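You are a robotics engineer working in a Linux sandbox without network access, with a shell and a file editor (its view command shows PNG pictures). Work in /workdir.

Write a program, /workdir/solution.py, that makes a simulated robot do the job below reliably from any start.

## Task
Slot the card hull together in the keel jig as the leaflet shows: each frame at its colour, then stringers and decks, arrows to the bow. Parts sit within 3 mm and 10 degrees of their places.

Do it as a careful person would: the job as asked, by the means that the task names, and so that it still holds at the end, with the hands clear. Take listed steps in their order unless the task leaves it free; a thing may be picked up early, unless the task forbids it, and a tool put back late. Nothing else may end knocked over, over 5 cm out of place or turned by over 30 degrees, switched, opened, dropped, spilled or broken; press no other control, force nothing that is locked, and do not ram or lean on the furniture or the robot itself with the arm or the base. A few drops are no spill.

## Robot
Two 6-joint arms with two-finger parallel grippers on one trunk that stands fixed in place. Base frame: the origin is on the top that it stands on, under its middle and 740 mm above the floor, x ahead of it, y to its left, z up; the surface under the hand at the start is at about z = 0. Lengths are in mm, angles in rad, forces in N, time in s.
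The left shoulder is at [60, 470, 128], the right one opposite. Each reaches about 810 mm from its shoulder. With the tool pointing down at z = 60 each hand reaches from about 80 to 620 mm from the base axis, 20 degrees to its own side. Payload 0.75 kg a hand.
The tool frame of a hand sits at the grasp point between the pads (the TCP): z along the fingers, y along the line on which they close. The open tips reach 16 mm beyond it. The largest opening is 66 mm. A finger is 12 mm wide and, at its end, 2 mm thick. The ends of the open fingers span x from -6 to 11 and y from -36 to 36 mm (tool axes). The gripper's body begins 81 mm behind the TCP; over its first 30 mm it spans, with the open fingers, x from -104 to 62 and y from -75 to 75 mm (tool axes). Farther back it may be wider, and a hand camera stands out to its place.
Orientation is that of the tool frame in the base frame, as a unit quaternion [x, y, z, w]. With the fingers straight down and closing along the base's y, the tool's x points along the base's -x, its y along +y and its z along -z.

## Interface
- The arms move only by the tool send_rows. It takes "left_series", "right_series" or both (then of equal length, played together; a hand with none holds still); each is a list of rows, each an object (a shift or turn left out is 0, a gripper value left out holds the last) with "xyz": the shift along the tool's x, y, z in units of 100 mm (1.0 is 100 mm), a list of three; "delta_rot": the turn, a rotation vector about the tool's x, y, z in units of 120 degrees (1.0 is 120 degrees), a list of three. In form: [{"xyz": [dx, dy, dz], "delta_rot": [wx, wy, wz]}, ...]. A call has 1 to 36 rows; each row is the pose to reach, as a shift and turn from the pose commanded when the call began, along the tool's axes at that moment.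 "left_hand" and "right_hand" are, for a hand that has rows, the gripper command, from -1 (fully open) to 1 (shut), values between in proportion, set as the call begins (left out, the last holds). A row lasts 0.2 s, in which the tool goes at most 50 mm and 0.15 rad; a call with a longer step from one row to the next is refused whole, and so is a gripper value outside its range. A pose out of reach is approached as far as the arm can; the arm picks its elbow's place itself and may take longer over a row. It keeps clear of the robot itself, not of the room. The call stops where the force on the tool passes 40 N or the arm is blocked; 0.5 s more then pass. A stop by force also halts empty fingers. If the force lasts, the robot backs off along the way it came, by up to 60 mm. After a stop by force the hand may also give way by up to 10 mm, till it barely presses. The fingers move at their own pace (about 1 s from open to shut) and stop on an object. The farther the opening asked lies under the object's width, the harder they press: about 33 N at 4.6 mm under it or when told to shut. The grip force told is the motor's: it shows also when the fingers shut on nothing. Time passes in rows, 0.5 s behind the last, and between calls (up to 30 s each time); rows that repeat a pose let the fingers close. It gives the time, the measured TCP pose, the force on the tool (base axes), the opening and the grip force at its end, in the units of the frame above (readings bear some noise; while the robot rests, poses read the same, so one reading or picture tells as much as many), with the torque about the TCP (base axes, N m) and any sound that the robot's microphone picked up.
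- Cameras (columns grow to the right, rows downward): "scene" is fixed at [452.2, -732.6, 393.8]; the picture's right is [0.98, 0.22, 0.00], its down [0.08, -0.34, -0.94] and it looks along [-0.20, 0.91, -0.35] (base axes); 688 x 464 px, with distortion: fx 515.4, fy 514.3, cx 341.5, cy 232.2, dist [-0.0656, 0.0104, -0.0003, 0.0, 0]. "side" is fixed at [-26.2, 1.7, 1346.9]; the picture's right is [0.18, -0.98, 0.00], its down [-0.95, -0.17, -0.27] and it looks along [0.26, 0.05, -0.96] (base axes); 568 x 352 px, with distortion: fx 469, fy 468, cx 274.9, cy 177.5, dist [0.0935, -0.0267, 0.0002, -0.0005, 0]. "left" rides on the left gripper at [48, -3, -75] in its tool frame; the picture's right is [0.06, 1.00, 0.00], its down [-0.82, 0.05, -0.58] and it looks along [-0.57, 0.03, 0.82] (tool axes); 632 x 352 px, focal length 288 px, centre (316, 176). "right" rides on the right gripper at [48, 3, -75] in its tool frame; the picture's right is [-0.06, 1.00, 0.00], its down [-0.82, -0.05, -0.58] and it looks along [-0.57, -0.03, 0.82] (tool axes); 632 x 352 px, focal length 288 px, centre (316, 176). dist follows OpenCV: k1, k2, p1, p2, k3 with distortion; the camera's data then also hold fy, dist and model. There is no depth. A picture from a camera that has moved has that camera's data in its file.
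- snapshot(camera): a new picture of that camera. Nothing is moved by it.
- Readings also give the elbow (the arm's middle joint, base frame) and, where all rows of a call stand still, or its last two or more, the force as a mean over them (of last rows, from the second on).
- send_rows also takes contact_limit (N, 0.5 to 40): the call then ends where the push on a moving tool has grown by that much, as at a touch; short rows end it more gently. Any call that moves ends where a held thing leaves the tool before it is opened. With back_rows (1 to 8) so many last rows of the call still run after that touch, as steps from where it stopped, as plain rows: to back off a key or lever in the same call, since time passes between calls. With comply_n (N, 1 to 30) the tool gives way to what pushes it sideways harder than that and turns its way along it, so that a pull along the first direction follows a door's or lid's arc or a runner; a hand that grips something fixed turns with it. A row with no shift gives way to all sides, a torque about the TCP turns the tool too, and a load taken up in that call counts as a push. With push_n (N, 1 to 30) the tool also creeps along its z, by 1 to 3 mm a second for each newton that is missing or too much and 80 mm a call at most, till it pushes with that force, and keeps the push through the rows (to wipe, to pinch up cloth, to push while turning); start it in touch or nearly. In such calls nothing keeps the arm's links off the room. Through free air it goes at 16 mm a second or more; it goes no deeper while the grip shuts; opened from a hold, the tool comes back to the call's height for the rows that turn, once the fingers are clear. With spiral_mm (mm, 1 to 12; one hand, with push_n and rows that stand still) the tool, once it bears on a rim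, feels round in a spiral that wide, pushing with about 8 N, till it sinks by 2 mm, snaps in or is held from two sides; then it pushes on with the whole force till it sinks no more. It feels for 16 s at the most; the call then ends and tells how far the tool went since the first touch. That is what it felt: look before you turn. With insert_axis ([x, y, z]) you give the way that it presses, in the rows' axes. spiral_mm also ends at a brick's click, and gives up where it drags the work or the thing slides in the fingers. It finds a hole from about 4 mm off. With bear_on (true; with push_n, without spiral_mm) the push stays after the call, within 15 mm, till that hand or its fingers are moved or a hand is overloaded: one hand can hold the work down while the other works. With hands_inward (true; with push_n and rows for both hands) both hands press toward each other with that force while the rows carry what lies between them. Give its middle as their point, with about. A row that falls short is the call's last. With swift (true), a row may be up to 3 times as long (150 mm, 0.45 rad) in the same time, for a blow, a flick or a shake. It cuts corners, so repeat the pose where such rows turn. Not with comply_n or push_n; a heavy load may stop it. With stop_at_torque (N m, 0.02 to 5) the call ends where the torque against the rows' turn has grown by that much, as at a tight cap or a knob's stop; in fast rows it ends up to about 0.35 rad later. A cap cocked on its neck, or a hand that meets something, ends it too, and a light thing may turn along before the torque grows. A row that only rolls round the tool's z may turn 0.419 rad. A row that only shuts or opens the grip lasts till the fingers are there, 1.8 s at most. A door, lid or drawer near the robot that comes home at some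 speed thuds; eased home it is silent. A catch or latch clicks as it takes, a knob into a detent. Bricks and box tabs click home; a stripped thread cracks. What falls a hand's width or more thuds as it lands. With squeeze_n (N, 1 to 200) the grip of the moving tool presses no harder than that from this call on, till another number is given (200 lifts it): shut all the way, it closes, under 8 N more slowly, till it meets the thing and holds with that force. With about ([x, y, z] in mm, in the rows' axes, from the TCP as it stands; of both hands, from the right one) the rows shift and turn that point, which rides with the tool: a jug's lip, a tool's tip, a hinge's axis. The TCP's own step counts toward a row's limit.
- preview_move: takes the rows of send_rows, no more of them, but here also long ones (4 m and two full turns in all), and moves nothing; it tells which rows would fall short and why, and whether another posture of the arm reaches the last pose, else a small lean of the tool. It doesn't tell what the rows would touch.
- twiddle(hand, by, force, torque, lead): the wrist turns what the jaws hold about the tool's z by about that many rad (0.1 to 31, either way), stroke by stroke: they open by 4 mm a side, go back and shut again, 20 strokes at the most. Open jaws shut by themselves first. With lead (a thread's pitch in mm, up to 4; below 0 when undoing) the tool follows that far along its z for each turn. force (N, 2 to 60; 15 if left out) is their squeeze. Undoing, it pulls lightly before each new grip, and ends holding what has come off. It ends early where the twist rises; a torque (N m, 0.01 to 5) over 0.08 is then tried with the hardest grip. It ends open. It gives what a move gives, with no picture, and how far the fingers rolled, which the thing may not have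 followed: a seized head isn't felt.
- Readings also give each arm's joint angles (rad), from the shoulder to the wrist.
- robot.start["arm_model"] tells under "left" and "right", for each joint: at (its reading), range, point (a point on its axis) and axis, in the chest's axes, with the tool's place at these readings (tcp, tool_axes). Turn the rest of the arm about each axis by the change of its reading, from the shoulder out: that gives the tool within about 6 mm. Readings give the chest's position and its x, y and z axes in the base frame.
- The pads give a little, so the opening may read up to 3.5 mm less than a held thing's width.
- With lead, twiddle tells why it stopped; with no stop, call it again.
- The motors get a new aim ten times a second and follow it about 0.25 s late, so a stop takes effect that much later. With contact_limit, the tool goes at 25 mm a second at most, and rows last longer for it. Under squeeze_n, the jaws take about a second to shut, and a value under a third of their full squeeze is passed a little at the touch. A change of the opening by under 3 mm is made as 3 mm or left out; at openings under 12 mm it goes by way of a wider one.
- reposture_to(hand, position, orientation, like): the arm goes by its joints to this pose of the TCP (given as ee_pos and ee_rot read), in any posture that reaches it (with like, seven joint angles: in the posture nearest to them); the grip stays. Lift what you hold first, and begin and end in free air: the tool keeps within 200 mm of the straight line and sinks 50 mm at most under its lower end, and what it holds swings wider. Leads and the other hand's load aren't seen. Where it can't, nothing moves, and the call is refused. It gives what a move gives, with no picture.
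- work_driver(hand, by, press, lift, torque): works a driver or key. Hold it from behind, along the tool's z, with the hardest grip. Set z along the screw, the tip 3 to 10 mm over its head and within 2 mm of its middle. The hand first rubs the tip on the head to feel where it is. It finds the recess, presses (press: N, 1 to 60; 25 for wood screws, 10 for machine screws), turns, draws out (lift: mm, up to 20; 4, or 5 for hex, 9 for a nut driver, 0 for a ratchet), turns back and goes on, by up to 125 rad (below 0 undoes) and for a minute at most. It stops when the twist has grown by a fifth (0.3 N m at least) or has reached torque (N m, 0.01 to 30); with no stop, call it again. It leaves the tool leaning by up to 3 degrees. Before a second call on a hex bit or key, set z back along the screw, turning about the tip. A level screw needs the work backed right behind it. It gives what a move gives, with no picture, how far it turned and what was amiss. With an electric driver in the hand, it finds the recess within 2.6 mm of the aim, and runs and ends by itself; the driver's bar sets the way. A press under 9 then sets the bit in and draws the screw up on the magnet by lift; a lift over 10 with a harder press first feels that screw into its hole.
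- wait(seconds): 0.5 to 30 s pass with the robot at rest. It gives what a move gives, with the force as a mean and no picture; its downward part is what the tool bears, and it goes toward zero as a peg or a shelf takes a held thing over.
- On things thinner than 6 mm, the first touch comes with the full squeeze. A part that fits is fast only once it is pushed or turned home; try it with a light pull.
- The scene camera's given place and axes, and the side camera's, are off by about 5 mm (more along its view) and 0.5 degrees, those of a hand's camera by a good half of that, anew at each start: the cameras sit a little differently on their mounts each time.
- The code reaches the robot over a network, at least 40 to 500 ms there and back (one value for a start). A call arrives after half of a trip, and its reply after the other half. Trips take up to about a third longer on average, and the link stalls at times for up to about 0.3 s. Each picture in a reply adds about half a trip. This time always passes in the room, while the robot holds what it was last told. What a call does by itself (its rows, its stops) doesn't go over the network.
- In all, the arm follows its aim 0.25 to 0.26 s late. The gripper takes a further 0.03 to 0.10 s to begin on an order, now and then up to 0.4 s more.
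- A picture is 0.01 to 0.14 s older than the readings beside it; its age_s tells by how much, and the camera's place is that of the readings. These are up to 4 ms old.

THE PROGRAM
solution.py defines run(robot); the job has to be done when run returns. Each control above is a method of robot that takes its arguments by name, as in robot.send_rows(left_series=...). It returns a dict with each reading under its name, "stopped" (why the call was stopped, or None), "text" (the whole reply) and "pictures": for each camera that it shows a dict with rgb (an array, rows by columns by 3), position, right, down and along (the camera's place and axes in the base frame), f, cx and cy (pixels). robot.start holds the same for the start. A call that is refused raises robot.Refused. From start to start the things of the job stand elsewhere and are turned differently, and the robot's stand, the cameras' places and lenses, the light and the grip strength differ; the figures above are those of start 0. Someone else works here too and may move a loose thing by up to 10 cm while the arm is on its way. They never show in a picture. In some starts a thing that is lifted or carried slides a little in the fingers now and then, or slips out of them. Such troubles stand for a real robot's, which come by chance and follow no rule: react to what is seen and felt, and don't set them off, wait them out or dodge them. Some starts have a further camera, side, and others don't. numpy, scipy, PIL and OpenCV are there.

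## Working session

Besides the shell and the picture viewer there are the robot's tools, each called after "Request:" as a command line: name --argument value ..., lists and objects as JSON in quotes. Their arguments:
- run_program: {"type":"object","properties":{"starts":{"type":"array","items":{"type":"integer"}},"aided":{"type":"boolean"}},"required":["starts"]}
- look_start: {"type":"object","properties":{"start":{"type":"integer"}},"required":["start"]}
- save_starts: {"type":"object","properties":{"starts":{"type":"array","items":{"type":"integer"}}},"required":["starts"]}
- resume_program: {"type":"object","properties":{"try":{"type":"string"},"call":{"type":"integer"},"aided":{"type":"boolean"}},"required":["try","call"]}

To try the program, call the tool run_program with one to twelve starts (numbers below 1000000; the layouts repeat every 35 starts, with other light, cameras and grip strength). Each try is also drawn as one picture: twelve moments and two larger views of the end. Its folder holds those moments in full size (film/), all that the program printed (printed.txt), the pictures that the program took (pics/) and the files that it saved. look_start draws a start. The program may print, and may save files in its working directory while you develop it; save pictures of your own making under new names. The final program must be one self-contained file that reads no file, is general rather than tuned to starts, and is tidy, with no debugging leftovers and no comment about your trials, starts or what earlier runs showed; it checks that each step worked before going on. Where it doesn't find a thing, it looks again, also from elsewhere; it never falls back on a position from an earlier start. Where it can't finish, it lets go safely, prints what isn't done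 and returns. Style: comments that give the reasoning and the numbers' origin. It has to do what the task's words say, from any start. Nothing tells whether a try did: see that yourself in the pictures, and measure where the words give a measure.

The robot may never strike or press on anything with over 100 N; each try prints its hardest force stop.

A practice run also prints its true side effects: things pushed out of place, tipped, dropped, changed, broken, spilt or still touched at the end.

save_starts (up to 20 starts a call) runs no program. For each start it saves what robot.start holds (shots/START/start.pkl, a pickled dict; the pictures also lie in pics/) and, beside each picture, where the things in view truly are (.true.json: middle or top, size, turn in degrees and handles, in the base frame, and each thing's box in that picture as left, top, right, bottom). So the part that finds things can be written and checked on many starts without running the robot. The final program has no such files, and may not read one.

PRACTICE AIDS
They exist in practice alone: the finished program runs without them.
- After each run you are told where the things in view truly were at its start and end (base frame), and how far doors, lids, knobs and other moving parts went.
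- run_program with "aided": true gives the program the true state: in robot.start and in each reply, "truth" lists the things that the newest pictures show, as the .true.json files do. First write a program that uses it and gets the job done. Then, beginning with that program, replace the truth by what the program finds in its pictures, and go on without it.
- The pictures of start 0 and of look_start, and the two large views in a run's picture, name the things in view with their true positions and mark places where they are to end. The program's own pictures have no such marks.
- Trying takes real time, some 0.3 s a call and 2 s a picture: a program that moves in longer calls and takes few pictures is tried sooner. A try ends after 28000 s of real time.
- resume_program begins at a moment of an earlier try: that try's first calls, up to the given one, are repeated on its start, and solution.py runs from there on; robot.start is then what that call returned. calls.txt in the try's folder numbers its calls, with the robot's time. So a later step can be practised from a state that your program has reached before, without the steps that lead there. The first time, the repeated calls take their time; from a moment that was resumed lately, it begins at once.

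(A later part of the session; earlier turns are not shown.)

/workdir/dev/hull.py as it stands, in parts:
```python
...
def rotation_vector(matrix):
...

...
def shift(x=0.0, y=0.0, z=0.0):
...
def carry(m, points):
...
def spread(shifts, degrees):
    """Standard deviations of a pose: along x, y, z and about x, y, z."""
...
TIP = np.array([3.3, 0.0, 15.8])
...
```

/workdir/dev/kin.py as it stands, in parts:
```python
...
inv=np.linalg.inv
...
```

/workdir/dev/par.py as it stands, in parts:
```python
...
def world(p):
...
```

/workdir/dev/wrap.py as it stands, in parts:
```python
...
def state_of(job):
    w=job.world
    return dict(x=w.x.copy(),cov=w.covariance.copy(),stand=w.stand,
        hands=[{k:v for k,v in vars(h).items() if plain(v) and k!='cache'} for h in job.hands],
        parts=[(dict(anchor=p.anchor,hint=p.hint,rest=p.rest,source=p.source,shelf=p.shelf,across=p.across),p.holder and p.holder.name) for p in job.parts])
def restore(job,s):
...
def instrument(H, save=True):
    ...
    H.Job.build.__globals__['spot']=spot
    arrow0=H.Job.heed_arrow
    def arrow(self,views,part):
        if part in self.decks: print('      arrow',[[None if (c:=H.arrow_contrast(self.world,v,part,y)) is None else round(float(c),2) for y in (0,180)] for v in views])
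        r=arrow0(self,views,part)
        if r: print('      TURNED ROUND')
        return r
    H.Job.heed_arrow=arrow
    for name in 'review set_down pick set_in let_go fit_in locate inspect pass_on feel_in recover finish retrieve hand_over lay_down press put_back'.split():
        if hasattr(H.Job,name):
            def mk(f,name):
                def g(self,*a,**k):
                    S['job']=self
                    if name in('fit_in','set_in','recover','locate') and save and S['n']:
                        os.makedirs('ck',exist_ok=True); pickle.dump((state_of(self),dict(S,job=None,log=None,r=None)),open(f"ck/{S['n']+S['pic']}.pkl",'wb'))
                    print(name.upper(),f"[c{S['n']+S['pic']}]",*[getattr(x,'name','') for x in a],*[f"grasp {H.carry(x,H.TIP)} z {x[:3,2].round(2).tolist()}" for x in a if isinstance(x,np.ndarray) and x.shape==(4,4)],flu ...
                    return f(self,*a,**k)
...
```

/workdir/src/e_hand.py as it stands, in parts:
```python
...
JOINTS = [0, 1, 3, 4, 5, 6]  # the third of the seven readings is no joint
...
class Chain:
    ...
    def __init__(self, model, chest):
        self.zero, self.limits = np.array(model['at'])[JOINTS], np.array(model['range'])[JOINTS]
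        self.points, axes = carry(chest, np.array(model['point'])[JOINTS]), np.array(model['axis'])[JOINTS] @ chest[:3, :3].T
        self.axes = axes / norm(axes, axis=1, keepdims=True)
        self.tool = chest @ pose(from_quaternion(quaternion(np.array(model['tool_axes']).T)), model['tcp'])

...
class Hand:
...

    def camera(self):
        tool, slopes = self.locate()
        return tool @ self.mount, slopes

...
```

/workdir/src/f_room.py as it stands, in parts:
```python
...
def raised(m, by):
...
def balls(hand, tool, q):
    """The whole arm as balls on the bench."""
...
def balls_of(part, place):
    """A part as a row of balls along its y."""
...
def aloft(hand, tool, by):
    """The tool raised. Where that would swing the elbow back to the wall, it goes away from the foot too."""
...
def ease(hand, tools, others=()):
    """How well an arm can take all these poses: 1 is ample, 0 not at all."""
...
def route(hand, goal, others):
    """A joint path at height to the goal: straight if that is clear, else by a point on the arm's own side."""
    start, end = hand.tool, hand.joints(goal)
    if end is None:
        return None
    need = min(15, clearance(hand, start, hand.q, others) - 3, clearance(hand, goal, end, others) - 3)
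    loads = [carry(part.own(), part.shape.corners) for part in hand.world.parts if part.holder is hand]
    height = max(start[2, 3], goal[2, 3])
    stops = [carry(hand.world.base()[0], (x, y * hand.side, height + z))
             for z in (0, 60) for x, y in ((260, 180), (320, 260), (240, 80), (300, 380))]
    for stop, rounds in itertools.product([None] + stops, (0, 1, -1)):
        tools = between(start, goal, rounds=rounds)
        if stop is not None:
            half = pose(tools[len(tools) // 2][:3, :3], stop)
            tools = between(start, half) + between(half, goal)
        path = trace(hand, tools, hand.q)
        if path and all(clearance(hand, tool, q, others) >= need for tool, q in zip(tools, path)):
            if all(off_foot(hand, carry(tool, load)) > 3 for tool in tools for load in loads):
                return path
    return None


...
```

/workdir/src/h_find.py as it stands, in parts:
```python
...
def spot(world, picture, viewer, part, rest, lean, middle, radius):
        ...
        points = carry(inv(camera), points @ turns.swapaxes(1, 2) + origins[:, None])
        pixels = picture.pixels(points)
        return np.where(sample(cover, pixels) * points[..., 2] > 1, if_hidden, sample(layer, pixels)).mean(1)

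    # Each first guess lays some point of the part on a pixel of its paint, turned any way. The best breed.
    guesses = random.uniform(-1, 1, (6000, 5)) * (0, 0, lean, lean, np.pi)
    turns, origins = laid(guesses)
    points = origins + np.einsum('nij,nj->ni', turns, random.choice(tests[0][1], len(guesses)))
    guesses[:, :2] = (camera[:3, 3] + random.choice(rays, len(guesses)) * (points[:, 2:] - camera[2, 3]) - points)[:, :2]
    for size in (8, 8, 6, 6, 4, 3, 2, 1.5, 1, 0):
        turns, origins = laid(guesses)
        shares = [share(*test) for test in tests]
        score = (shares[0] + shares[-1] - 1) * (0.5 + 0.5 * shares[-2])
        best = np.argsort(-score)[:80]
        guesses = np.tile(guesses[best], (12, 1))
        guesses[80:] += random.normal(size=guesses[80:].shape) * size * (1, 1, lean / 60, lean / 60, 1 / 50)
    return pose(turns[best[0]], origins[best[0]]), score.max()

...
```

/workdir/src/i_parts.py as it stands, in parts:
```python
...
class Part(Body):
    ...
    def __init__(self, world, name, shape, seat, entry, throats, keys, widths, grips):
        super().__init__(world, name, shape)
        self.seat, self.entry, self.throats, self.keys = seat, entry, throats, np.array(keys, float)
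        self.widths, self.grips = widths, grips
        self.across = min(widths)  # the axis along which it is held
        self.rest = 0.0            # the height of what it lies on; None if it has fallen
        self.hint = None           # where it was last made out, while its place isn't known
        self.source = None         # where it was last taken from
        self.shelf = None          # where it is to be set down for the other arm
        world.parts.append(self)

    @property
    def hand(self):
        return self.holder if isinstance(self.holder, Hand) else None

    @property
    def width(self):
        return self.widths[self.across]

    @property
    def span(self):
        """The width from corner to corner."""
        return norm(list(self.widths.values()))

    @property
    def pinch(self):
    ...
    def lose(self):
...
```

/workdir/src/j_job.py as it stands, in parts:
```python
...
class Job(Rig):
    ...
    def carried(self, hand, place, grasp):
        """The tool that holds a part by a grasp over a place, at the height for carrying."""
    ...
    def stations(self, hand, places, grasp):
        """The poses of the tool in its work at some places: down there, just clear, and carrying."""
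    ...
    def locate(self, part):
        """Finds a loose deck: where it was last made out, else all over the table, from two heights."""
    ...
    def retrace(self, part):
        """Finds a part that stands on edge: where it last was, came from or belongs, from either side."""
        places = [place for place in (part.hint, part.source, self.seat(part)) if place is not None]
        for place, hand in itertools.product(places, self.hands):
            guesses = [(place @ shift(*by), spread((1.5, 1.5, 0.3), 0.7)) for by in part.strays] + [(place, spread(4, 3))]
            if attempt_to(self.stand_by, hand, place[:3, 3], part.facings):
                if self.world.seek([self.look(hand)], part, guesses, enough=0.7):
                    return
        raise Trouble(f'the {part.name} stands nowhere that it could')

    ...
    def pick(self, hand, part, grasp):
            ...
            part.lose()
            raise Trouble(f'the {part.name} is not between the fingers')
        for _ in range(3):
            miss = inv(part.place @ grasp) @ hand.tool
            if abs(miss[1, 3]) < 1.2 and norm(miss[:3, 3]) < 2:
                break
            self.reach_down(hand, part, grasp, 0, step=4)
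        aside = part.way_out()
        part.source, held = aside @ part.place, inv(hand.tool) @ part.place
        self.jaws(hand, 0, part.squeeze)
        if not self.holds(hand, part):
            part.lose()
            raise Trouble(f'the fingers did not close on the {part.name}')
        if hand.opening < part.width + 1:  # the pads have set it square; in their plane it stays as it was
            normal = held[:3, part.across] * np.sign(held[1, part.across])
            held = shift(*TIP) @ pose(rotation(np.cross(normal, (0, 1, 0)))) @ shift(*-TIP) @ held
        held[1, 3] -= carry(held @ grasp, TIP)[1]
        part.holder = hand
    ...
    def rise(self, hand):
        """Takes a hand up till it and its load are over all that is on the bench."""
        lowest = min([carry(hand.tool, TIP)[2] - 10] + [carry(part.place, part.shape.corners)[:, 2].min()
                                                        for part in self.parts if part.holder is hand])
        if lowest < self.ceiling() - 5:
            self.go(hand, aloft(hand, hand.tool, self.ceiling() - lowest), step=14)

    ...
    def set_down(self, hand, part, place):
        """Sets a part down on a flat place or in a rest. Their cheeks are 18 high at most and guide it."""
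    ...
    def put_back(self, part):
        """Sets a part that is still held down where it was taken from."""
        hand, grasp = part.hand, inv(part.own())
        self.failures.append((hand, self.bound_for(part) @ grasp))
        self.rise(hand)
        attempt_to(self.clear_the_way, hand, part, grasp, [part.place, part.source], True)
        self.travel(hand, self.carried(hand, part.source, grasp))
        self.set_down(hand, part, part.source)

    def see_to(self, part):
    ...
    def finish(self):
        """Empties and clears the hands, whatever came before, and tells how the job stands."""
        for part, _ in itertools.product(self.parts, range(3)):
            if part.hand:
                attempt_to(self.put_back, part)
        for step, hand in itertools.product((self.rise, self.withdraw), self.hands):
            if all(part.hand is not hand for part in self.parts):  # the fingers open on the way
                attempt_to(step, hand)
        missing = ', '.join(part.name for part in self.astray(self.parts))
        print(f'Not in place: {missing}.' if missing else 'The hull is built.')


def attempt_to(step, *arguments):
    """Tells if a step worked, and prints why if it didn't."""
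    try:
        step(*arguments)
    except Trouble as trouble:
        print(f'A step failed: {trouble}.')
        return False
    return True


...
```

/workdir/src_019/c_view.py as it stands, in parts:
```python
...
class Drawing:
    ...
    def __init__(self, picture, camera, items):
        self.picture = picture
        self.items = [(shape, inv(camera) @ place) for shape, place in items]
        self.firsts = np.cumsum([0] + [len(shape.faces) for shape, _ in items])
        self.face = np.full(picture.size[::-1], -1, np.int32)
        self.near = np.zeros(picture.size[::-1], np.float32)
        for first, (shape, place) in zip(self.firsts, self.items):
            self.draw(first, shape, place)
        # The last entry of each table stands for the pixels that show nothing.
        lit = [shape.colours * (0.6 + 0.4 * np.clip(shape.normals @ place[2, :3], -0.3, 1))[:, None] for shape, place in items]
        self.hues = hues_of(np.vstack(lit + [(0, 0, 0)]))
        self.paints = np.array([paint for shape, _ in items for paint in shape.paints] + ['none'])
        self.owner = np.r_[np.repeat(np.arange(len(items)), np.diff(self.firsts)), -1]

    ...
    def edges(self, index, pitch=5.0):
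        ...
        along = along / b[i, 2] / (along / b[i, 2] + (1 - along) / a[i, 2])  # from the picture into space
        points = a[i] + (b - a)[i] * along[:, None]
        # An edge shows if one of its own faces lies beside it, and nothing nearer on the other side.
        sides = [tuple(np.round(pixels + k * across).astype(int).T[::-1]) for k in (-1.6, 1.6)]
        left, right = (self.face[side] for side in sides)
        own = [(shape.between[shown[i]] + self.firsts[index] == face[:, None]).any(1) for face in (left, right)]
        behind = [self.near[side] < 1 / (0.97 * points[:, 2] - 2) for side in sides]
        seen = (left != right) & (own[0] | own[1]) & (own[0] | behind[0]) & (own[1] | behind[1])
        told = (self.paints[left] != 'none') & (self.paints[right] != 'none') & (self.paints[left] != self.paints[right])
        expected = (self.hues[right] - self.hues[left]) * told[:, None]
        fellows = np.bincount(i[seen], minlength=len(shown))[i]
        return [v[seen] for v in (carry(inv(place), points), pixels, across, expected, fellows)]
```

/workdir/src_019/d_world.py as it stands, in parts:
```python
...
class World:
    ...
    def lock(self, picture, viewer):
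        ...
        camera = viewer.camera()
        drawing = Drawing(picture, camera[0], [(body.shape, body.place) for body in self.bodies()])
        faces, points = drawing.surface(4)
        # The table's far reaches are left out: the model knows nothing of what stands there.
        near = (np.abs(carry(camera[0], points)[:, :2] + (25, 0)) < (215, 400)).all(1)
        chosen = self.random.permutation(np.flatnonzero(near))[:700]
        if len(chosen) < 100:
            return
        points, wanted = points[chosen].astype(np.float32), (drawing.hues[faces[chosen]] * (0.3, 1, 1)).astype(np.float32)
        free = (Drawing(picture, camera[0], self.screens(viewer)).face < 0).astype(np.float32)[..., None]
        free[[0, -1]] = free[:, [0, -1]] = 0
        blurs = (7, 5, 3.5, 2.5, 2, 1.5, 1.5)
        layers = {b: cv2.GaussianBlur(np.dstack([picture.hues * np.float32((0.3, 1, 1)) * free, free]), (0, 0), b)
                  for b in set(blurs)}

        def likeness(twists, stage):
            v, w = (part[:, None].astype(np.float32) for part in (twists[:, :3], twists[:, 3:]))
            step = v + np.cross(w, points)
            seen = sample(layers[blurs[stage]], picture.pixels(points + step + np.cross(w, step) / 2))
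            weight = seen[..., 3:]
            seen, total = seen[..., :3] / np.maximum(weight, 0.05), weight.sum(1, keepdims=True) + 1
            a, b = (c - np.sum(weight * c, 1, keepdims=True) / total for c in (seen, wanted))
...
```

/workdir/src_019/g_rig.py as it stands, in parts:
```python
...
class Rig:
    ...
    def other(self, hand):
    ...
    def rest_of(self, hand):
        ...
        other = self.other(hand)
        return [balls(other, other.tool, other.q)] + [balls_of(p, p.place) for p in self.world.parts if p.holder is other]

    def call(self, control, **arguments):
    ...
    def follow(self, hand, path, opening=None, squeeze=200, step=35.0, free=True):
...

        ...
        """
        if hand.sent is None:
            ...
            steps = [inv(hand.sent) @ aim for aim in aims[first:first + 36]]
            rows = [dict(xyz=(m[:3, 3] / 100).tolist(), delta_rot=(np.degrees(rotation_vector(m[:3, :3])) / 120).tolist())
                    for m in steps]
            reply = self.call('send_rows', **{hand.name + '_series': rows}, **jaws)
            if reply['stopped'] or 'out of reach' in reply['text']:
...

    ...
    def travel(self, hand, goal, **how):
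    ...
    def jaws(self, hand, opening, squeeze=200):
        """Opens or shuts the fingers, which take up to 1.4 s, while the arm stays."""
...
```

```bash
cd /workdir && python3 - <<'E'
def sub(f,a,b):
    s=open(f).read(); assert s.count(a)==1,(f,a,s.count(a)); open(f,'w').write(s.replace(a,b))
sub('src/c_view.py','''        lit = [shape.colours * (0.6 + 0.4 * np.clip(shape.normals @ place[2, :3], -0.3, 1))[:, None] for shape, place in items]
''','''        lit = [shape.colours * (0.6 + 0.4 * np.clip(shape.normals @ place[2, :3], -0.3, 1))[:, None]
               for shape, place in items]
''')
sub('src/c_view.py','''        told = (self.paints[left] != 'none') & (self.paints[right] != 'none') & (self.paints[left] != self.paints[right])
''','''        paints = self.paints[[left, right]]
        told = (paints != 'none').all(0) & (paints[0] != paints[1])
''')
sub('src/c_view.py','''self.paints[[left, right]]''','''self.paints[np.array([left, right])]''')
sub('src/d_world.py','''        points, wanted = points[chosen].astype(np.float32), (drawing.hues[faces[chosen]] * (0.3, 1, 1)).astype(np.float32)
''','''        balance = np.float32((0.3, 1, 1))  # brightness counts least, as shadows aren't drawn
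        points, wanted = points[chosen].astype(np.float32), drawing.hues[faces[chosen]] * balance
''')
sub('src/d_world.py','''np.dstack([picture.hues * np.float32((0.3, 1, 1)) * free, free]), (0, 0), b)
                  for b in set(blurs)}''','''np.dstack([picture.hues * balance * free, free]), (0, 0), b) for b in set(blurs)}''')
sub('src/e_hand.py','''        self.points, axes = carry(chest, np.array(model['point'])[JOINTS]), np.array(model['axis'])[JOINTS] @ chest[:3, :3].T
''','''        self.points = carry(chest, np.array(model['point'])[JOINTS])
        axes = np.array(model['axis'])[JOINTS] @ chest[:3, :3].T
''')
sub('src/g_rig.py','''        return [balls(other, other.tool, other.q)] + [balls_of(p, p.place) for p in self.world.parts if p.holder is other]
''','''        return [balls(other, other.tool, other.q)] + [balls_of(part, part.place) for part in other.loads]
''')
sub('src/e_hand.py','''    def camera(self):
        tool, slopes = self.locate()''','''    @property
    def loads(self):
        """The part that it holds, if any."""
        return [part for part in self.world.parts if part.holder is self]

    def camera(self):
        tool, slopes = self.locate()''')
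sub('src/f_room.py','''for part in hand.world.parts if part.holder is hand]''','''for part in hand.loads]''')
sub('src/j_job.py','''        lowest = min([carry(hand.tool, TIP)[2] - 10] + [carry(part.place, part.shape.corners)[:, 2].min()
                                                        for part in self.parts if part.holder is hand])
''','''        lowest = min([carry(hand.tool, TIP)[2] - 10]
                     + [carry(part.place, part.shape.corners)[:, 2].min() for part in hand.loads])
''')
sub('src/g_rig.py','''            rows = [dict(xyz=(m[:3, 3] / 100).tolist(), delta_rot=(np.degrees(rotation_vector(m[:3, :3])) / 120).tolist())
                    for m in steps]
''','''            rows = [dict(xyz=(m[:3, 3] / 100).tolist(),
                         delta_rot=(np.degrees(rotation_vector(m[:3, :3])) / 120).tolist()) for m in steps]
''')
sub('src/h_find.py','''    guesses[:, :2] = (camera[:3, 3] + random.choice(rays, len(guesses)) * (points[:, 2:] - camera[2, 3]) - points)[:, :2]
''','''    shown = camera[:3, 3] + random.choice(rays, len(guesses)) * (points[:, 2:] - camera[2, 3])
    guesses[:, :2] = (shown - points)[:, :2]
''')
sub('src/j_job.py','''            guesses = [(place @ shift(*by), spread((1.5, 1.5, 0.3), 0.7)) for by in part.strays] + [(place, spread(4, 3))]
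''','''            guesses = [(place @ shift(*by), spread((1.5, 1.5, 0.3), 0.7)) for by in part.strays]
            guesses.append((place, spread(4, 3)))
''')
sub('src/i_parts.py','''        self.source = None         # where it was last taken from
''','''        self.source = None         # where it was last taken from
        self.grasp = None          # and how
''')
sub('src/j_job.py','''        part.source, held = aside @ part.place, inv(hand.tool) @ part.place
''','''        part.source, part.grasp, held = aside @ part.place, grasp, inv(hand.tool) @ part.place
''')
sub('src/j_job.py','''        attempt_to(self.clear_the_way, hand, part, grasp, [part.place, part.source], True)
        self.travel(hand, self.carried(hand, part.source, grasp))
        self.set_down(hand, part, part.source)
''','''        attempt_to(self.clear_the_way, hand, part, grasp, [part.place, part.source], anyway=True)
        if not ease(hand, self.stations(hand, [part.source], grasp)):  # it has turned too far in the fingers
            return self.release(part)
        self.travel(hand, self.carried(hand, part.source, grasp))
        self.set_down(hand, part, part.source)

    def release(self, part):
        """Takes the hand back to where it took a part, and opens it. A part that has slid gives way as it lands."""
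        hand, tool = part.hand, part.source @ part.grasp
        self.rise(hand)
        self.travel(hand, aloft(hand, tool, hand.tool[2, 3] - tool[2, 3]))
        attempt_to(self.go, hand, raised(tool, 25), raised(tool, 2), step=6, free=False)
        part.lose()
        part.hint = part.source
        self.jaws(hand, hand.opening + 13)
        self.rise(hand)
''')
sub('src/j_job.py','''        for part, _ in itertools.product(self.parts, range(3)):
            if part.hand:
                attempt_to(self.put_back, part)
        for step, hand in itertools.product((self.rise, self.withdraw), self.hands):
            if all(part.hand is not hand for part in self.parts):  # the fingers open on the way
''','''        for part, step in itertools.product(self.parts, (self.put_back, self.put_back, self.release)):
            if part.hand:
                attempt_to(step, part)
        for step, hand in itertools.product((self.rise, self.withdraw), self.hands):
            if not hand.loads:  # the fingers open on the way
''')
sub('src/j_job.py','''def attempt_to(step, *arguments):''','''def attempt_to(step, *arguments, **options):''')
sub('src/j_job.py','''        step(*arguments)
''','''        step(*arguments, **options)
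''')
sub('dev/wrap.py','''hand_over lay_down press put_back''','''release put_back''')
sub('dev/wrap.py','''source=p.source,''','''source=p.source,grasp=p.grasp,''')
E
awk 'length>120{print FILENAME":"FNR": "$0}' src/*.py
cat > dev/trial.py <<'E'
# no way out on the first pick: the deck gets tilted by the foot; see what the recovery makes of it
part=job.decks[3]; real=part.way_out; n=[0]
def way():
    n[0]+=1
    return np.eye(4) if n[0]==1 else real()
part.way_out=way
E
./mkdev.sh
```

```text
(no output)
```

Request:
resume_program --try "020_start1212" --call 540

```text
start 1212: the program ran to its end; ended at 1038 s after 135 calls; force stops 10, the hardest at 50 N; side effects: hf deck3 is still touched; picture: runs/022_start1212/film.png
truly, at the start (base frame, mm): keel middle [523.0, 75.0, 36.0], turned -90.0 degrees; red frame middle [385.0, 30.0, 31.0], turned -90.0 degrees; orange frame middle [385.0, 190.0, 31.0], turned -90.0 degrees; yellow frame middle [385.0, -50.0, 31.0], turned -90.0 degrees; green frame middle [385.0, 110.0, 31.0], turned -90.0 degrees; teal frame middle [385.0, 230.0, 31.0], turned -90.0 degrees; blue frame middle [385.0, -90.0, 31.0], turned -90.0 degrees; purple frame middle [385.0, 150.0, 31.0], turned -90.0 degrees; pink frame middle [385.0, -10.0, 31.0], turned -90.0 degrees; black frame middle [385.0, 70.0, 31.0], turned -90.0 degrees; stringer middle [459.0, 70.0, 14.0], turned -90.0 degrees; stringer middle [491.0, 70.0, 14.0], turned -90.0 degrees; bow deck middle [427.0, -163.0, 10.0], turned -22.0 degrees; fore deck middle [387.0, 351.0, 10.0], turned 27.0 degrees; middle deck middle [104.0, -167.0, 10.0], turned 152.0 degrees; stern deck middle [207.0, 486.0, 10.0], turned 149.0 degrees
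truly, at the end (base frame, mm): keel middle [267.0, 74.0, 44.0], turned -90.0 degrees; red frame middle [267.0, 220.0, 41.0], turned -90.0 degrees; orange frame middle [267.0, 178.0, 41.0], turned -90.0 degrees; yellow frame middle [267.0, 136.0, 41.0], turned -90.0 degrees; green frame middle [267.0, 94.0, 41.0], turned -90.0 degrees; teal frame middle [267.0, 52.0, 41.0], turned -90.0 degrees; blue frame middle [267.0, 10.0, 41.0], turned -90.0 degrees; purple frame middle [267.0, -32.0, 41.0], turned -90.0 degrees; pink frame middle [267.0, -74.0, 41.0], turned -90.0 degrees; black frame middle [267.0, -116.0, 41.0], turned -90.0 degrees; stringer middle [289.0, 32.0, 58.0], turned -90.0 degrees; stringer middle [245.0, 30.0, 58.0], turned -90.0 degrees; bow deck middle [267.0, 230.0, 76.0], turned -90.0 degrees; fore deck middle [267.0, 115.0, 76.0], turned -90.0 degrees; middle deck middle [266.0, 10.0, 76.0], turned -90.0 degrees; stern deck middle [273.0, -86.0, 121.0], turned -89.0 degrees
 look from.
A step failed: the left arm finds no way.
A step failed: the left arm stopped: stopped in row 14 (left hand): the force on the tool passed its limit at 40 N (the readings are from after the stop); the commanded pose is now the measured one.
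A step failed: the right arm finds no place to look from.
A step failed: the left arm finds no way.
A step failed: the left arm stopped: stopped in row 14 (left hand): the force on the tool passed its limit at 49 N (the readings are from after the stop); the commanded pose is now the measured one.
A step failed: the right arm finds no place to look from.
A step failed: the left arm finds no way.
A step failed: the left arm stopped: stopped in row 13 (left hand): the force on the tool passed its limit at 43 N (the readings are from after the stop); the commanded pose is now the measured one.
A step failed: the right arm finds no place to look from.
A step failed: the left arm finds no way.
A step failed: the left arm stopped: stopped in row 15 (left hand): the force on the tool passed its limit at 42 N (the readings are from after the stop); the commanded pose is now the measured one.
A step failed: the right arm finds no place to look from.
A step failed: the left arm finds no way.
A step failed: the left arm stopped: stopped in row 13 (left hand): the force on the tool passed its limit at 43 N (the readings are from after the stop); the commanded pose is now the measured one.
A step failed: the right arm finds no place to look from.
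A step failed: the left arm finds no way.
A step failed: the left arm stopped: stopped in row 13 (left hand): the force on the tool passed its limit at 43 N (the readings are from after the stop); the commanded pose is now the measured one.
A step failed: the right arm finds no place to look from.
A step failed: the left arm finds no way.
A step failed: the left arm stopped: stopped in row 13 (left hand): the force on the tool passed its limit at 42 N (the readings are from after the stop); the commanded pose is now the measured one.
A step failed: the right arm finds no place to look from.
A step failed: the left arm finds no way.
A step failed: the stern deck cannot be put in its place.
A step failed: the right arm finds no place to look from.
A step failed: the left arm finds no way.
A step failed: the right arm finds no place to look from.
A step failed: the left arm finds no way.
A step failed: the left arm finds no way.
Not in place: stern deck.
real 463 cpu 37 sim 1037.6
```

```bash
cd /workdir && cp dev/hull_019.py solution.py; grep -v "spot\|arrow" runs/022_start1212/log.txt | sed -n '8,75p' | cut -c1-215
```

```text
      see 215l 216r 0.71/421 0.66/492 0.3s (0.0 0.0) (0.0 0.0) | hull [-0.2 -0.5 -0.1 -0.1] | purple 0.68/48 by [-0.   0.  -0.   0.1 -0.  -0. ] off [ 0.1  0.1 -0.2  0.7 -0.2 -0.3]
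      ->  off [ 0.1  0.1 -0.2  0.7 -0.2 -0.3]
      see 215l 216r 0.71/421 0.66/492 0.3s (0.0 0.0) (0.0 0.0) | hull [-0.2 -0.5 -0.1 -0.1] | pink 0.74/47 by [-0.   0.1  0.1  0.2 -0.1 -0. ] off [ 0.1  0.1 -0.1  0.1  0.  -0.5]
      ->  off [ 0.1  0.1 -0.1  0.1  0.  -0.5]
      see 215l 216r 0.71/420 0.66/492 0.3s (0.0 0.0) (0.0 0.0) | hull [-0.2 -0.5 -0.  -0.1] | black 0.68/54 by [ 0.1  0.  -0.   0.  -0.  -0. ] off [ 0.4  0.3 -0.2  0.2 -0.1  0.5]
      ->  off [ 0.4  0.3 -0.2  0.2 -0.1  0.5]
FIT_IN [c544] far stringer
PICK [c544] left far stringer  grasp [0. 0. 8.] z [0.0, 0.0, -1.0]
   832.3 c545 l 13 to [-98.5 -41.3 125.6] miss [ 0.6 -0.7 -1.   0.2  0.2 -0. ] open 65.9 grip 0.1 F [-8. 20. -4.]
      see 217l 0.74/606 0.1s (1.2 0.2) | far 0.72/33 by [-0.2 -0.2  0.1 -0.2 -0.7 -1.1] off [ 0.6  2.  -0.   1.4 -8.2  1.1]
   834.3 c547 l  4 to [-99.  -41.4  98.4] miss [ 0.6  0.7 -1.4  0.1  0.3  0.1] open 14.8 grip 0.0 F [-0.  2.  4.]
      see 218l 0.72/483 0.1s (0.3 0.0) | far 0.72/39 by [ 0.2 -0.2  0.1 -0.2  0.6 -0.3] off [ 0.8  1.8  0.   1.2 -7.6  0.8]
   836.1 c549 l  4 to [-98.6 -41.5  73.5] miss [ 2.5  1.1 12.  -0.6 -0.7 -0.1] open 14.8 grip 0.7 F [ 2. -6. 22.]
      see 219l 0.73/460 0.1s (0.4 0.1)
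   838.3 c551 l  5 to [-98.4 -41.5  73.6] miss [ 2.3  1.1 12.2 -0.6 -0.8 -0.1] open 14.8 grip 0.1 F [ 1. -3. 26.]
   840.1 c552 l  5 to [-98.4 -41.5  73.6] miss [ 2.3  1.1 12.1 -0.7 -0.6 -0.1] open 14.8 grip 0.0 F [-5. 12. 20.]
   842.0 c553 l  5 to [-98.4 -41.5  73.6] miss [ 2.2  1.1 12.1 -0.8 -0.5 -0.1] open 14.4 grip 0.1 F [ 0.  4. 23.]
   843.8 c554 l  6 to [-96.1 -40.4  85.8] miss [-2.5 -2.1 -0.7 -0.3  0.2 -0.3] open 0.0 grip 22.8 F [ 2. -8.  5.]
TROUBLE the fingers did not close on the far stringer
RECOVER [c554] far stringer
   845.7 c555 l  6 to [-98.6 -42.5  85.1] miss [ 4.7  0.4  1.2 -0.5 -0.5  0.3] open 12.6 grip 0.0 F [ 5. -8.  7.]
   847.5 c556 l  5 to [-93.9 -42.1 135.7] miss [-0.8 -0.6 -6.1  0.   0.3 -0. ] open 12.9 grip 0.0 F [ 2.  1. -9.]
FIT_IN [c556] far stringer
   850.6 c557 l 12 to [-190.2   21.2  126.9] miss [ 0.8 -2.3 -2.3  0.1  0.5  0. ] open 65.9 grip 0.1 F [  4. -16.  -3.]
      see 220l 0.70/310 0.1s (0.4 0.3)
      see 220l 0.70/306 0.1s (0.1 0.0) | far 0.82/7 by [ 0.5 -0.   0.  -0.2  0.   0.2] off [ 1.3  1.7  0.2  0.7 -7.4  0.9]
      see 220l 0.70/306 0.1s (0.1 0.0) | far 0.84/7 by [ 0.6 -0.   0.  -0.2  0.   0.2] off [ 1.5 -2.3  0.2  0.7 -7.4  1. ]
      see 220l 0.70/306 0.1s (0.1 0.0) | far 0.84/7 by [ 0.5 -0.   0.  -0.2 -0.   0.2] off [ 1.3  5.7  0.3  0.7 -7.4  1. ]
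      see 220l 0.70/306 0.1s (0.1 0.0) | far 0.84/7 by [ 0.5 -0.   0.  -0.2  0.   0.2] off [ 1.5 -6.3  0.1  0.8 -7.4  0.9]
      see 220l 0.70/306 0.1s (0.1 0.0) | far 0.77/7 by [ 0.5 -0.   0.  -0.2  0.   0.2] off [ 1.2  9.7  0.3  0.7 -7.4  0.9]
      see 220l 0.70/306 0.1s (0.1 0.0) | far 0.84/7 by [ 0.6 -0.   0.  -0.2  0.   0.2] off [  1.7 -10.3   0.1   0.7  -7.4   1. ]
      see 220l 0.70/306 0.1s (0.1 0.0) | far 0.84/7 by [ 0.4 -0.   0.  -0.2  0.   0.1] off [ 1.1 13.7  0.4  0.8 -7.4  0.9]
      see 220l 0.70/306 0.1s (0.1 0.0) | far 0.43/17 by [ 2.5  0.   0.2 -1.1  0.3  0.7] off [18.2  1.9  2.5 -0.1 -7.1  1.4]
      see 220l 0.70/306 0.1s (0.1 0.0) | far  by [ 0.  0.  0.  0. -0.  0.] off [-14.    1.5  -1.8   1.   -7.4   0.8]
      see 220l 0.70/306 0.1s (0.1 0.0) | far 0.25/16 by [-0.3 -0.  -0.   0.2 -0.  -0.1] off [15.5 -2.1  1.9  1.2 -7.4  0.7]
      see 220l 0.70/307 0.1s (0.1 0.0) | far 0.43/17 by [ 2.3  0.   0.1 -1.1  0.3  0.7] off [18.   5.9  2.6 -0.2 -7.1  1.5]
      see 220l 0.70/306 0.1s (0.1 0.0) | far  by [-0.  0.  0.  0. -0.  0.] off [-14.   -2.5  -1.9   1.   -7.4   0.8]
      see 220l 0.70/306 0.1s (0.1 0.0) | far  by [-0.  0.  0.  0. -0.  0.] off [-14.1   5.5  -1.7   1.   -7.4   0.8]
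      see 220l 0.70/306 0.1s (0.1 0.0) | far 0.84/7 by [ 0.5 -0.   0.  -0.2  0.   0.2] off [  1.6 -14.3  -0.    0.8  -7.4   0.9]
      see 220l 0.70/307 0.1s (0.1 0.0) | far 0.85/9 by [ 0.4 -0.   0.  -0.2 -0.   0.2] off [ 1.1 17.7  0.5  0.7 -7.4  0.9]
      see 220l 0.70/302 0.1s (0.1 0.0) | far 0.28/35 by [ 0.6  0.2  0.   0.7  0.  -0.5] off [16.4 -5.9  2.1  1.7 -7.3  0.4]
      see 220l 0.70/304 0.1s (0.1 0.0) | far 0.22/15 by [-1.1 -0.  -0.1  0.3 -0.1 -0.2] off [14.6  9.9  2.   1.3 -7.4  0.6]
      see 220l 0.70/306 0.1s (0.1 0.0) | far  by [ 0.  0.  0.  0. -0.  0.] off [-13.9  -6.5  -1.9   1.   -7.4   0.8]
      see 220l 0.70/306 0.1s (0.1 0.0) | far  by [ 0.  0.  0.  0. -0.  0.] off [-14.1   9.5  -1.7   1.   -7.4   0.8]
      see 220l 0.69/306 0.1s (0.1 0.0) | far 0.05/35 by [-0.3 -0.  -0.  -0.  -0.   0. ] off [ 15.6 -10.1   1.8   0.9  -7.4   0.8]
      see 220l 0.70/301 0.1s (0.1 0.0) | far 0.37/32 by [ 1.5 -0.   0.1 -0.3  0.   0.3] off [17.1 13.9  2.5  0.7 -7.4  1.1]
      see 220l 0.70/306 0.1s (0.1 0.0) | far  by [-0. -0.  0.  0. -0.  0.] off [-13.8 -10.5  -2.    1.   -7.4   0.8]
      see 220l 0.70/306 0.1s (0.1 0.0) | far  by [ 0.  0.  0.  0. -0.  0.] off [-14.2  13.5  -1.6   1.   -7.4   0.8]
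      see 220l 0.70/307 0.1s (0.1 0.0) | far 0.85/9 by [ 0.7 -0.   0.  -0.2  0.   0.2] off [  1.8 -18.3  -0.    0.7  -7.4   1. ]
      see 220l 0.70/306 0.1s (0.1 0.0) | far 0.84/7 by [ 0.4 -0.   0.  -0.2 -0.   0.1] off [ 0.9 21.7  0.5  0.8 -7.4  0.9]
      see 220l 0.70/306 0.1s (0.1 0.0) | far 0.24/17 by [ 1.  -0.   0.  -0.5  0.   0.4] off [ 16.9 -14.1   2.    0.5  -7.3   1.2]
      see 220l 0.70/297 0.1s (0.1 0.0) | far 0.37/51 by [0.  0.6 0.  0.2 0.  0.2] off [15.5 18.5  2.4  1.2 -7.3  1. ]
      see 220l 0.70/306 0.1s (0.1 0.0) | far  by [ 0.  0.  0.  0. -0.  0.] off [-13.8 -14.5  -2.1   1.   -7.4   0.8]
      see 220l 0.70/306 0.1s (0.1 0.0) | far  by [ 0.  0.  0.  0. -0.  0.] off [-14.3  17.5  -1.6   1.   -7.4   0.8]
      see 220l 0.70/306 0.1s (0.1 0.0) | far 0.84/7 by [ 0.6 -0.   0.  -0.2  0.   0.2] off [  1.8 -22.3  -0.1   0.8  -7.4   0.9]
      see 220l 0.70/306 0.1s (0.1 0.0) | far 0.84/7 by [ 0.4 -0.   0.  -0.2 -0.   0.2] off [ 0.9 25.7  0.6  0.7 -7.4  0.9]
      see 220l 0.70/306 0.1s (0.1 0.0) | far 0.30/17 by [-1.5 -0.  -0.1  0.2 -0.  -0.2] off [ 14.5 -18.1   1.5   1.1  -7.4   0.6]
      see 220l 0.70/295 0.1s (0.0 0.0) | far 0.39/38 by [ 0.3 -1.1 -0.1 -0.3  0.  -0.5] off [15.7 20.8  2.3  0.7 -7.4  0.3]
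      see 220l 0.70/306 0.1s (0.1 0.0) | far  by [-0.  0.  0.  0. -0.  0.] off [-13.7 -18.5  -2.1   1.   -7.4   0.8]
      see 220l 0.70/306 0.1s (0.1 0.0) | far  by [ 0. -0.  0.  0. -0.  0.] off [-14.3  21.5  -1.5   1.   -7.4   0.8]
      see 220l 0.70/306 0.1s (0.1 0.0) | far 0.84/7 by [ 0.8 -0.   0.  -0.2  0.   0.2] off [  2.  -26.3  -0.2   0.7  -7.4   1. ]
      see 220l 0.70/306 0.1s (0.1 0.0) | far 0.79/7 by [ 0.4 -0.   0.  -0.2 -0.   0.2] off [ 0.8 29.7  0.6  0.7 -7.4  0.9]
      see 220l 0.70/306 0.1s (0.1 0.0) | far 0.20/17 by [-0.2 -0.  -0.  -0.4 -0.   0.3] off [ 15.8 -22.1   1.7   0.5  -7.4   1.1]
      see 220l 0.70/291 0.1s (0.1 0.0) | far 0.27/57 by [-0.6  0.9  0.   0.1  0.   0.5] at [-81.5 -12.8  52.3] 1.2
      see 220l 0.70/306 0.1s (0.1 0.0) | far  by [ 0. -0.  0.  0. -0.  0.] off [-13.7 -22.5  -2.2   1.   -7.4   0.8]
      see 220l 0.70/306 0.1s (0.1 0.0) | far  by [ 0.  0.  0.  0. -0.  0.] off [-14.4  25.5  -1.4   1.   -7.4   0.8]
      see 220l 0.70/307 0.1s (0.1 0.0) | far 0.46/20 by [ 3.4 -0.   0.2 -1.   0.3  0.7] at [-76.7 -65.6  52.2] 1.4
      see 220l 0.70/293 0.1s (0.1 0.0) | far 0.16/43 by [-0.7  0.  -0.  -0.2  0.   0.1] at [-81.6  -9.6  52.3] 0.9
```

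```bash
cd /workdir && n=$(grep -n "FIT_IN.*stern" runs/022_start1212/log.txt | head -1 | cut -d: -f1); sed -n "$n,\$p" runs/022_start1212/log.txt | grep -v "spot\|arrow" | sed -n '1,70p' | grep -v "stern 0\.[0-3]" | cut -c1-215
```

```text
FIT_IN [c564] stern deck
LOCATE [c564] stern deck
INSPECT [c564] stern deck
   880.0 c565 l 22 to [-181.7  317.4  149.8] miss [-0.1 -0.3 -1.1  0.2  0.4 -0.1] open 65.9 grip 0.0 F [ 9. -9.  2.]
      see 224l 0.84/77 0.0s (1.0 0.2)
      see 224l 0.86/73 0.1s (0.2 0.1) | stern 0.75/117 by [ 0.1  0.1  0.   0.  -0.   0.1] at [-178.   415.7   -0.1] -121.4
      see 224l 0.86/73 0.1s (0.1 0.0) | stern 0.76/114 by [-0.2  0.2  0.   0.  -0.   0.4] at [-178.   415.6    0. ] -121.6
      see 224l 0.86/68 0.1s (0.3 0.0) | stern 0.45/118 by [-1.4  0.3 -0.   0.   0.  -9.1] at [-162.2  404.    -0. ] 48.9
      ->  at [-178.   415.7   -0.1] -121.4
   883.9 c567 r 11 to [-114.7 -282.8  213.4] miss [-0.7  0.5  1.2 -0.1  0.  -0.1] open 65.9 grip 0.0 F [-8. -6. -7.]
PICK [c567] left stern deck  grasp [ 0.  10.   8.5] z [-0.0, -0.34, -0.94]
   890.4 c568 l 23 to [-162.2  406.   123.7] miss [ 2.4 -1.8  0.1  0.3 -0.2  0.1] open 65.9 grip 0.1 F [-2.  3.  3.]
      see 225l 0.86/49 0.0s (0.3 0.0) | stern 0.74/144 by [ 0. -0.  0. -0. -0. -0.] at [-178.   415.7   -0.1] -121.5
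   892.9 c570 l  8 to [-162.2  406.    47.1] miss [ 0.1 -0.7 -1.   0.1 -0.2  0.4] open 42.2 grip 0.0 F [ 0. -1.  8.]
      see 226l 0.87/35 0.1s (0.3 0.0) | stern 0.81/140 by [-0.   0.1 -0.  -0.   0.  -0. ] at [-177.9  415.6   -0.1] -121.5
   894.7 c572 l  4 to [-162.1  405.9   22.1] miss [ 0.8 -0.5 -1.3  0.1 -0.2 -0. ] open 42.2 grip 0.0 F [ 2. -0.  9.]
      see 227l 0.87/28 0.0s (0.2 0.1)
   896.2 c574 l  2 to [-162.1  405.9   22.1] miss [ 3.6  0.  -0.  -0.2 -0.4 -0.2] open 42.2 grip 0.0 F [-5. -0. -7.]
   897.6 c575 l  2 to [-162.   405.9   22.1] miss [-0.9 -0.3 -1.2 -0.1  0.2  0.4] open 42.2 grip 0.1 F [10. -0. -4.]
   899.5 c576 l  6 to [-163.   405.6   20.9] miss [-0.5  0.3 -0.2  0.2  0.1  0.1] open 23.3 grip 13.1 F [-3.  2.  0.]
   901.3 c577 l  5 to [-163.5  405.9   43.6] miss [-0.1 -1.1 -0.2  0.   0.2  0. ] open 23.3 grip 13.6 F [  2.   0. -12.]
   903.5 c578 l  8 to [-163.6  404.9  133.6] miss [ 1.1 -1.5  0.4 -0.1  0.1 -0.4] open 23.3 grip 13.4 F [  1.  -2. -10.]
      see 228l 0.86/19 0.1s (0.1 0.0) | stern 0.58/198 by [-0.5  4.9 -5.2 15.6  1.1 -0.6] at [-168.6  407.2  106.7] -121.6
      see 228l 0.86/19 0.1s (0.1 0.0) | stern 0.74/191 by [-0.6  2.6 -4.2  4.2  1.3 -0.8] at [-168.4  407.2  106.6] -121.7
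      ->  at [-168.4  407.2  106.6] -121.7
   905.8 c580 l  4 to [-162.3  403.   170.4] miss [ 0.5 -0.1 -0.1 -0.1  0.1 -0.2] open 23.3 grip 13.1 F [  2.  -1. -10.]
   911.6 c581 l 26 to [-118.5 -131.6  126. ] miss [ 1.   0.7  0.6 -0.3 -0.1 -0.1] open 23.3 grip 13.6 F [-5. 13.  3.]
   912.5 c582 r  1 to [-114.7 -282.8  213.4] miss [ 0.3  0.6  1.5  0.2 -0.1  0.4] open 65.9 grip 0.1 F [ 8. 10.  2.]
      see 229r 230l 0.66/591 0.86/83 0.2s (1.1 0.1) (1.2 0.1) | hull [-0.2 -0.7 -0.1  0. ] | stern 0.78/96 0.78/200 by [ 0.   0.2 -0.   0.1 -0.   0. ] off [ 0.4  0.7 44.4 -0.  -0.4 -0. ]
      ->  off [ 0.4  0.7 44.4 -0.  -0.4 -0. ]
SET_IN [c584] left stern deck
   915.4 c585 l  7 to [-118.4 -131.8   94.9] miss [ 4.1  0.  28.1 -2.3 -1.2  0.6] open 23.3 grip 13.0 F [-3. 11. 30.]
      see 231r 232l 0.66/577 0.86/55 0.2s (0.1 0.0) (0.2 0.0) | hull [-0.2 -0.8 -0.1  2.1] | stern 0.81/97 0.78/201 by [0. 0. 0. 0. 0. 0.] off [ 1.5 -0.  40.9 -2.2 -3.3  0.8]
      ->  off [ 1.5 -0.  40.9 -2.2 -3.3  0.8]
   919.4 c588 l  8 to [-115.9 -132.    94.8] miss [ 4.3 -1.5 27.9 -2.1 -0.5  0.6] open 23.3 grip 13.2 F [-12.  23.  23.]
   !! send_rows stopped in row 14 (left hand): the force on the tool passed its limit at 50 N (the readings are from after the stop); the commanded pose is now the measured one
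TROUBLE the left arm stopped: stopped in row 14 (left hand): the force on the tool passed its limit at 50 N (the readings are from after the stop); the commanded pose is now the measured one
   922.8 c589 l 12 to [-115.9 -132.    82.8] miss [ 5.8 -1.5 43.7 -3.6 -0.1  1.4] open 23.3 grip 13.6 F [-1.  0.  1.]
RECOVER [c589] stern deck
FIT_IN [c589] stern deck
   924.7 c591 l  2 to [-115.9 -132.   125.9] miss [-0.6  0.8  3.2 -0.1  0.  -0. ] open 23.3 grip 13.0 F [ 2.  1. -8.]
   925.6 c592 r  1 to [-112.7 -283.1  213.4] miss [ 2.7  2.3 -2.7 -0.4  0.5 -0. ] open 65.9 grip 0.1 F [-9. -6. -6.]
      see 233r 234l 0.66/563 0.86/55 0.2s (0.2 0.0) (0.3 0.0) | hull [-0.2 -0.  -0.1  0.4] | stern 0.78/101 0.78/198 by [ 0.   0.   0.1 -0.  -0.1  0. ] off [-0.3 -0.2 46.7 -0.1  1.5 -0. ]
      ->  off [-0.3 -0.2 46.7 -0.1  1.5 -0. ]
SET_IN [c594] left stern deck
   929.1 c595 l  7 to [-117.9 -131.2   94.8] miss [ 3.4 -1.  28.3 -2.3 -0.3  0.9] open 23.3 grip 13.4 F [ 0. 10. 31.]
      see 235r 236l 0.66/577 0.86/54 0.2s (0.2 0.0) (0.2 0.0) | hull [-0.2 -0.8 -0.1  2.4] | stern 0.79/99 0.79/195 by [ 0.  -0.  -0.1 -0.  -0.   0. ] off [ 1.1 -0.6 41.2 -2.3 -2.3  1. ]
      ->  off [ 1.1 -0.6 41.2 -2.3 -2.3  1. ]
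   !! send_rows stopped in row 15 (left hand): the force on the tool passed its limit at 40 N (the readings are from after the stop); the commanded pose is now the measured one
TROUBLE the left arm stopped: stopped in row 15 (left hand): the force on the tool passed its limit at 40 N (the readings are from after the stop); the commanded pose is now the measured one
   933.2 c598 l 11 to [-115.6 -132.    82.9] miss [ 2.1 -2.1 43.3 -3.4 -0.7  1.1] open 23.3 grip 13.2 F [-0. -0.  1.]
RECOVER [c598] stern deck
PUT_BACK [c598] stern deck
TROUBLE the right arm finds no place to look from
RELEASE [c598] stern deck
TROUBLE the left arm finds no way
RECOVER [c598] stern deck
FIT_IN [c598] stern deck
   935.6 c600 l  2 to [-115.6 -132.   125.9] miss [-1.  -0.4  2.  -0.2 -0.  -0.2] open 23.3 grip 13.4 F [ 0. -0. -9.]
```

```bash
cd /workdir; ls; ls src dev; wc -l src/*.py; cat dev/trial.py; cat dev/resume.txt; ls runs | tail -8
```

```text
build.sh
dev
g
mkdev.sh
mont.py
pics
runs
shots
solution.py
src
src_006
src_013
src_015
src_016
src_019
start0
v
dev:
__pycache__
armerr.py
ba0.py
ba1.py
dbg.py
fing.py
fing2.py
fing3.py
fitplay.py
fitshape.py
fr.py
fr2.py
hull.py
hull_019.py
jl.py
kin.py
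m.py
par.py
pic.py
rect.py
rect2.py
rep.py
res.py
resume.txt
st.py
t1.py
t10.py
t11.py
t12.py
t13.py
t14.py
t15.py
t16.py
t17.py
t18.py
t19.py
t2.py
t20.py
t21.py
t22.py
t3.py
t4.py
t5.py
t6.py
t7.py
t8.py
t9.py
trial.py
trial0_preview.py
trial0_squeeze.py
truths.py
vis.py
wrap.py

src:
a_head.py
b_models.py
c_view.py
d_world.py
e_hand.py
f_room.py
g_rig.py
h_find.py
i_parts.py
j_job.py
   100 src/a_head.py
   194 src/b_models.py
   165 src/c_view.py
   290 src/d_world.py
   185 src/e_hand.py
   152 src/f_room.py
   128 src/g_rig.py
   123 src/h_find.py
   191 src/i_parts.py
   498 src/j_job.py
  2026 total
# no way out on the first pick: the deck gets tilted by the foot; see what the recovery makes of it
part=job.decks[3]; real=part.way_out; n=[0]
def way():
    n[0]+=1
    return np.eye(4) if n[0]==1 else real()
part.way_out=way
/workdir/runs/020_start1212 540
019_start606
019_start707
019_start808
019_start909
020_start1212
020_start707
021_start1212
022_start1212
```

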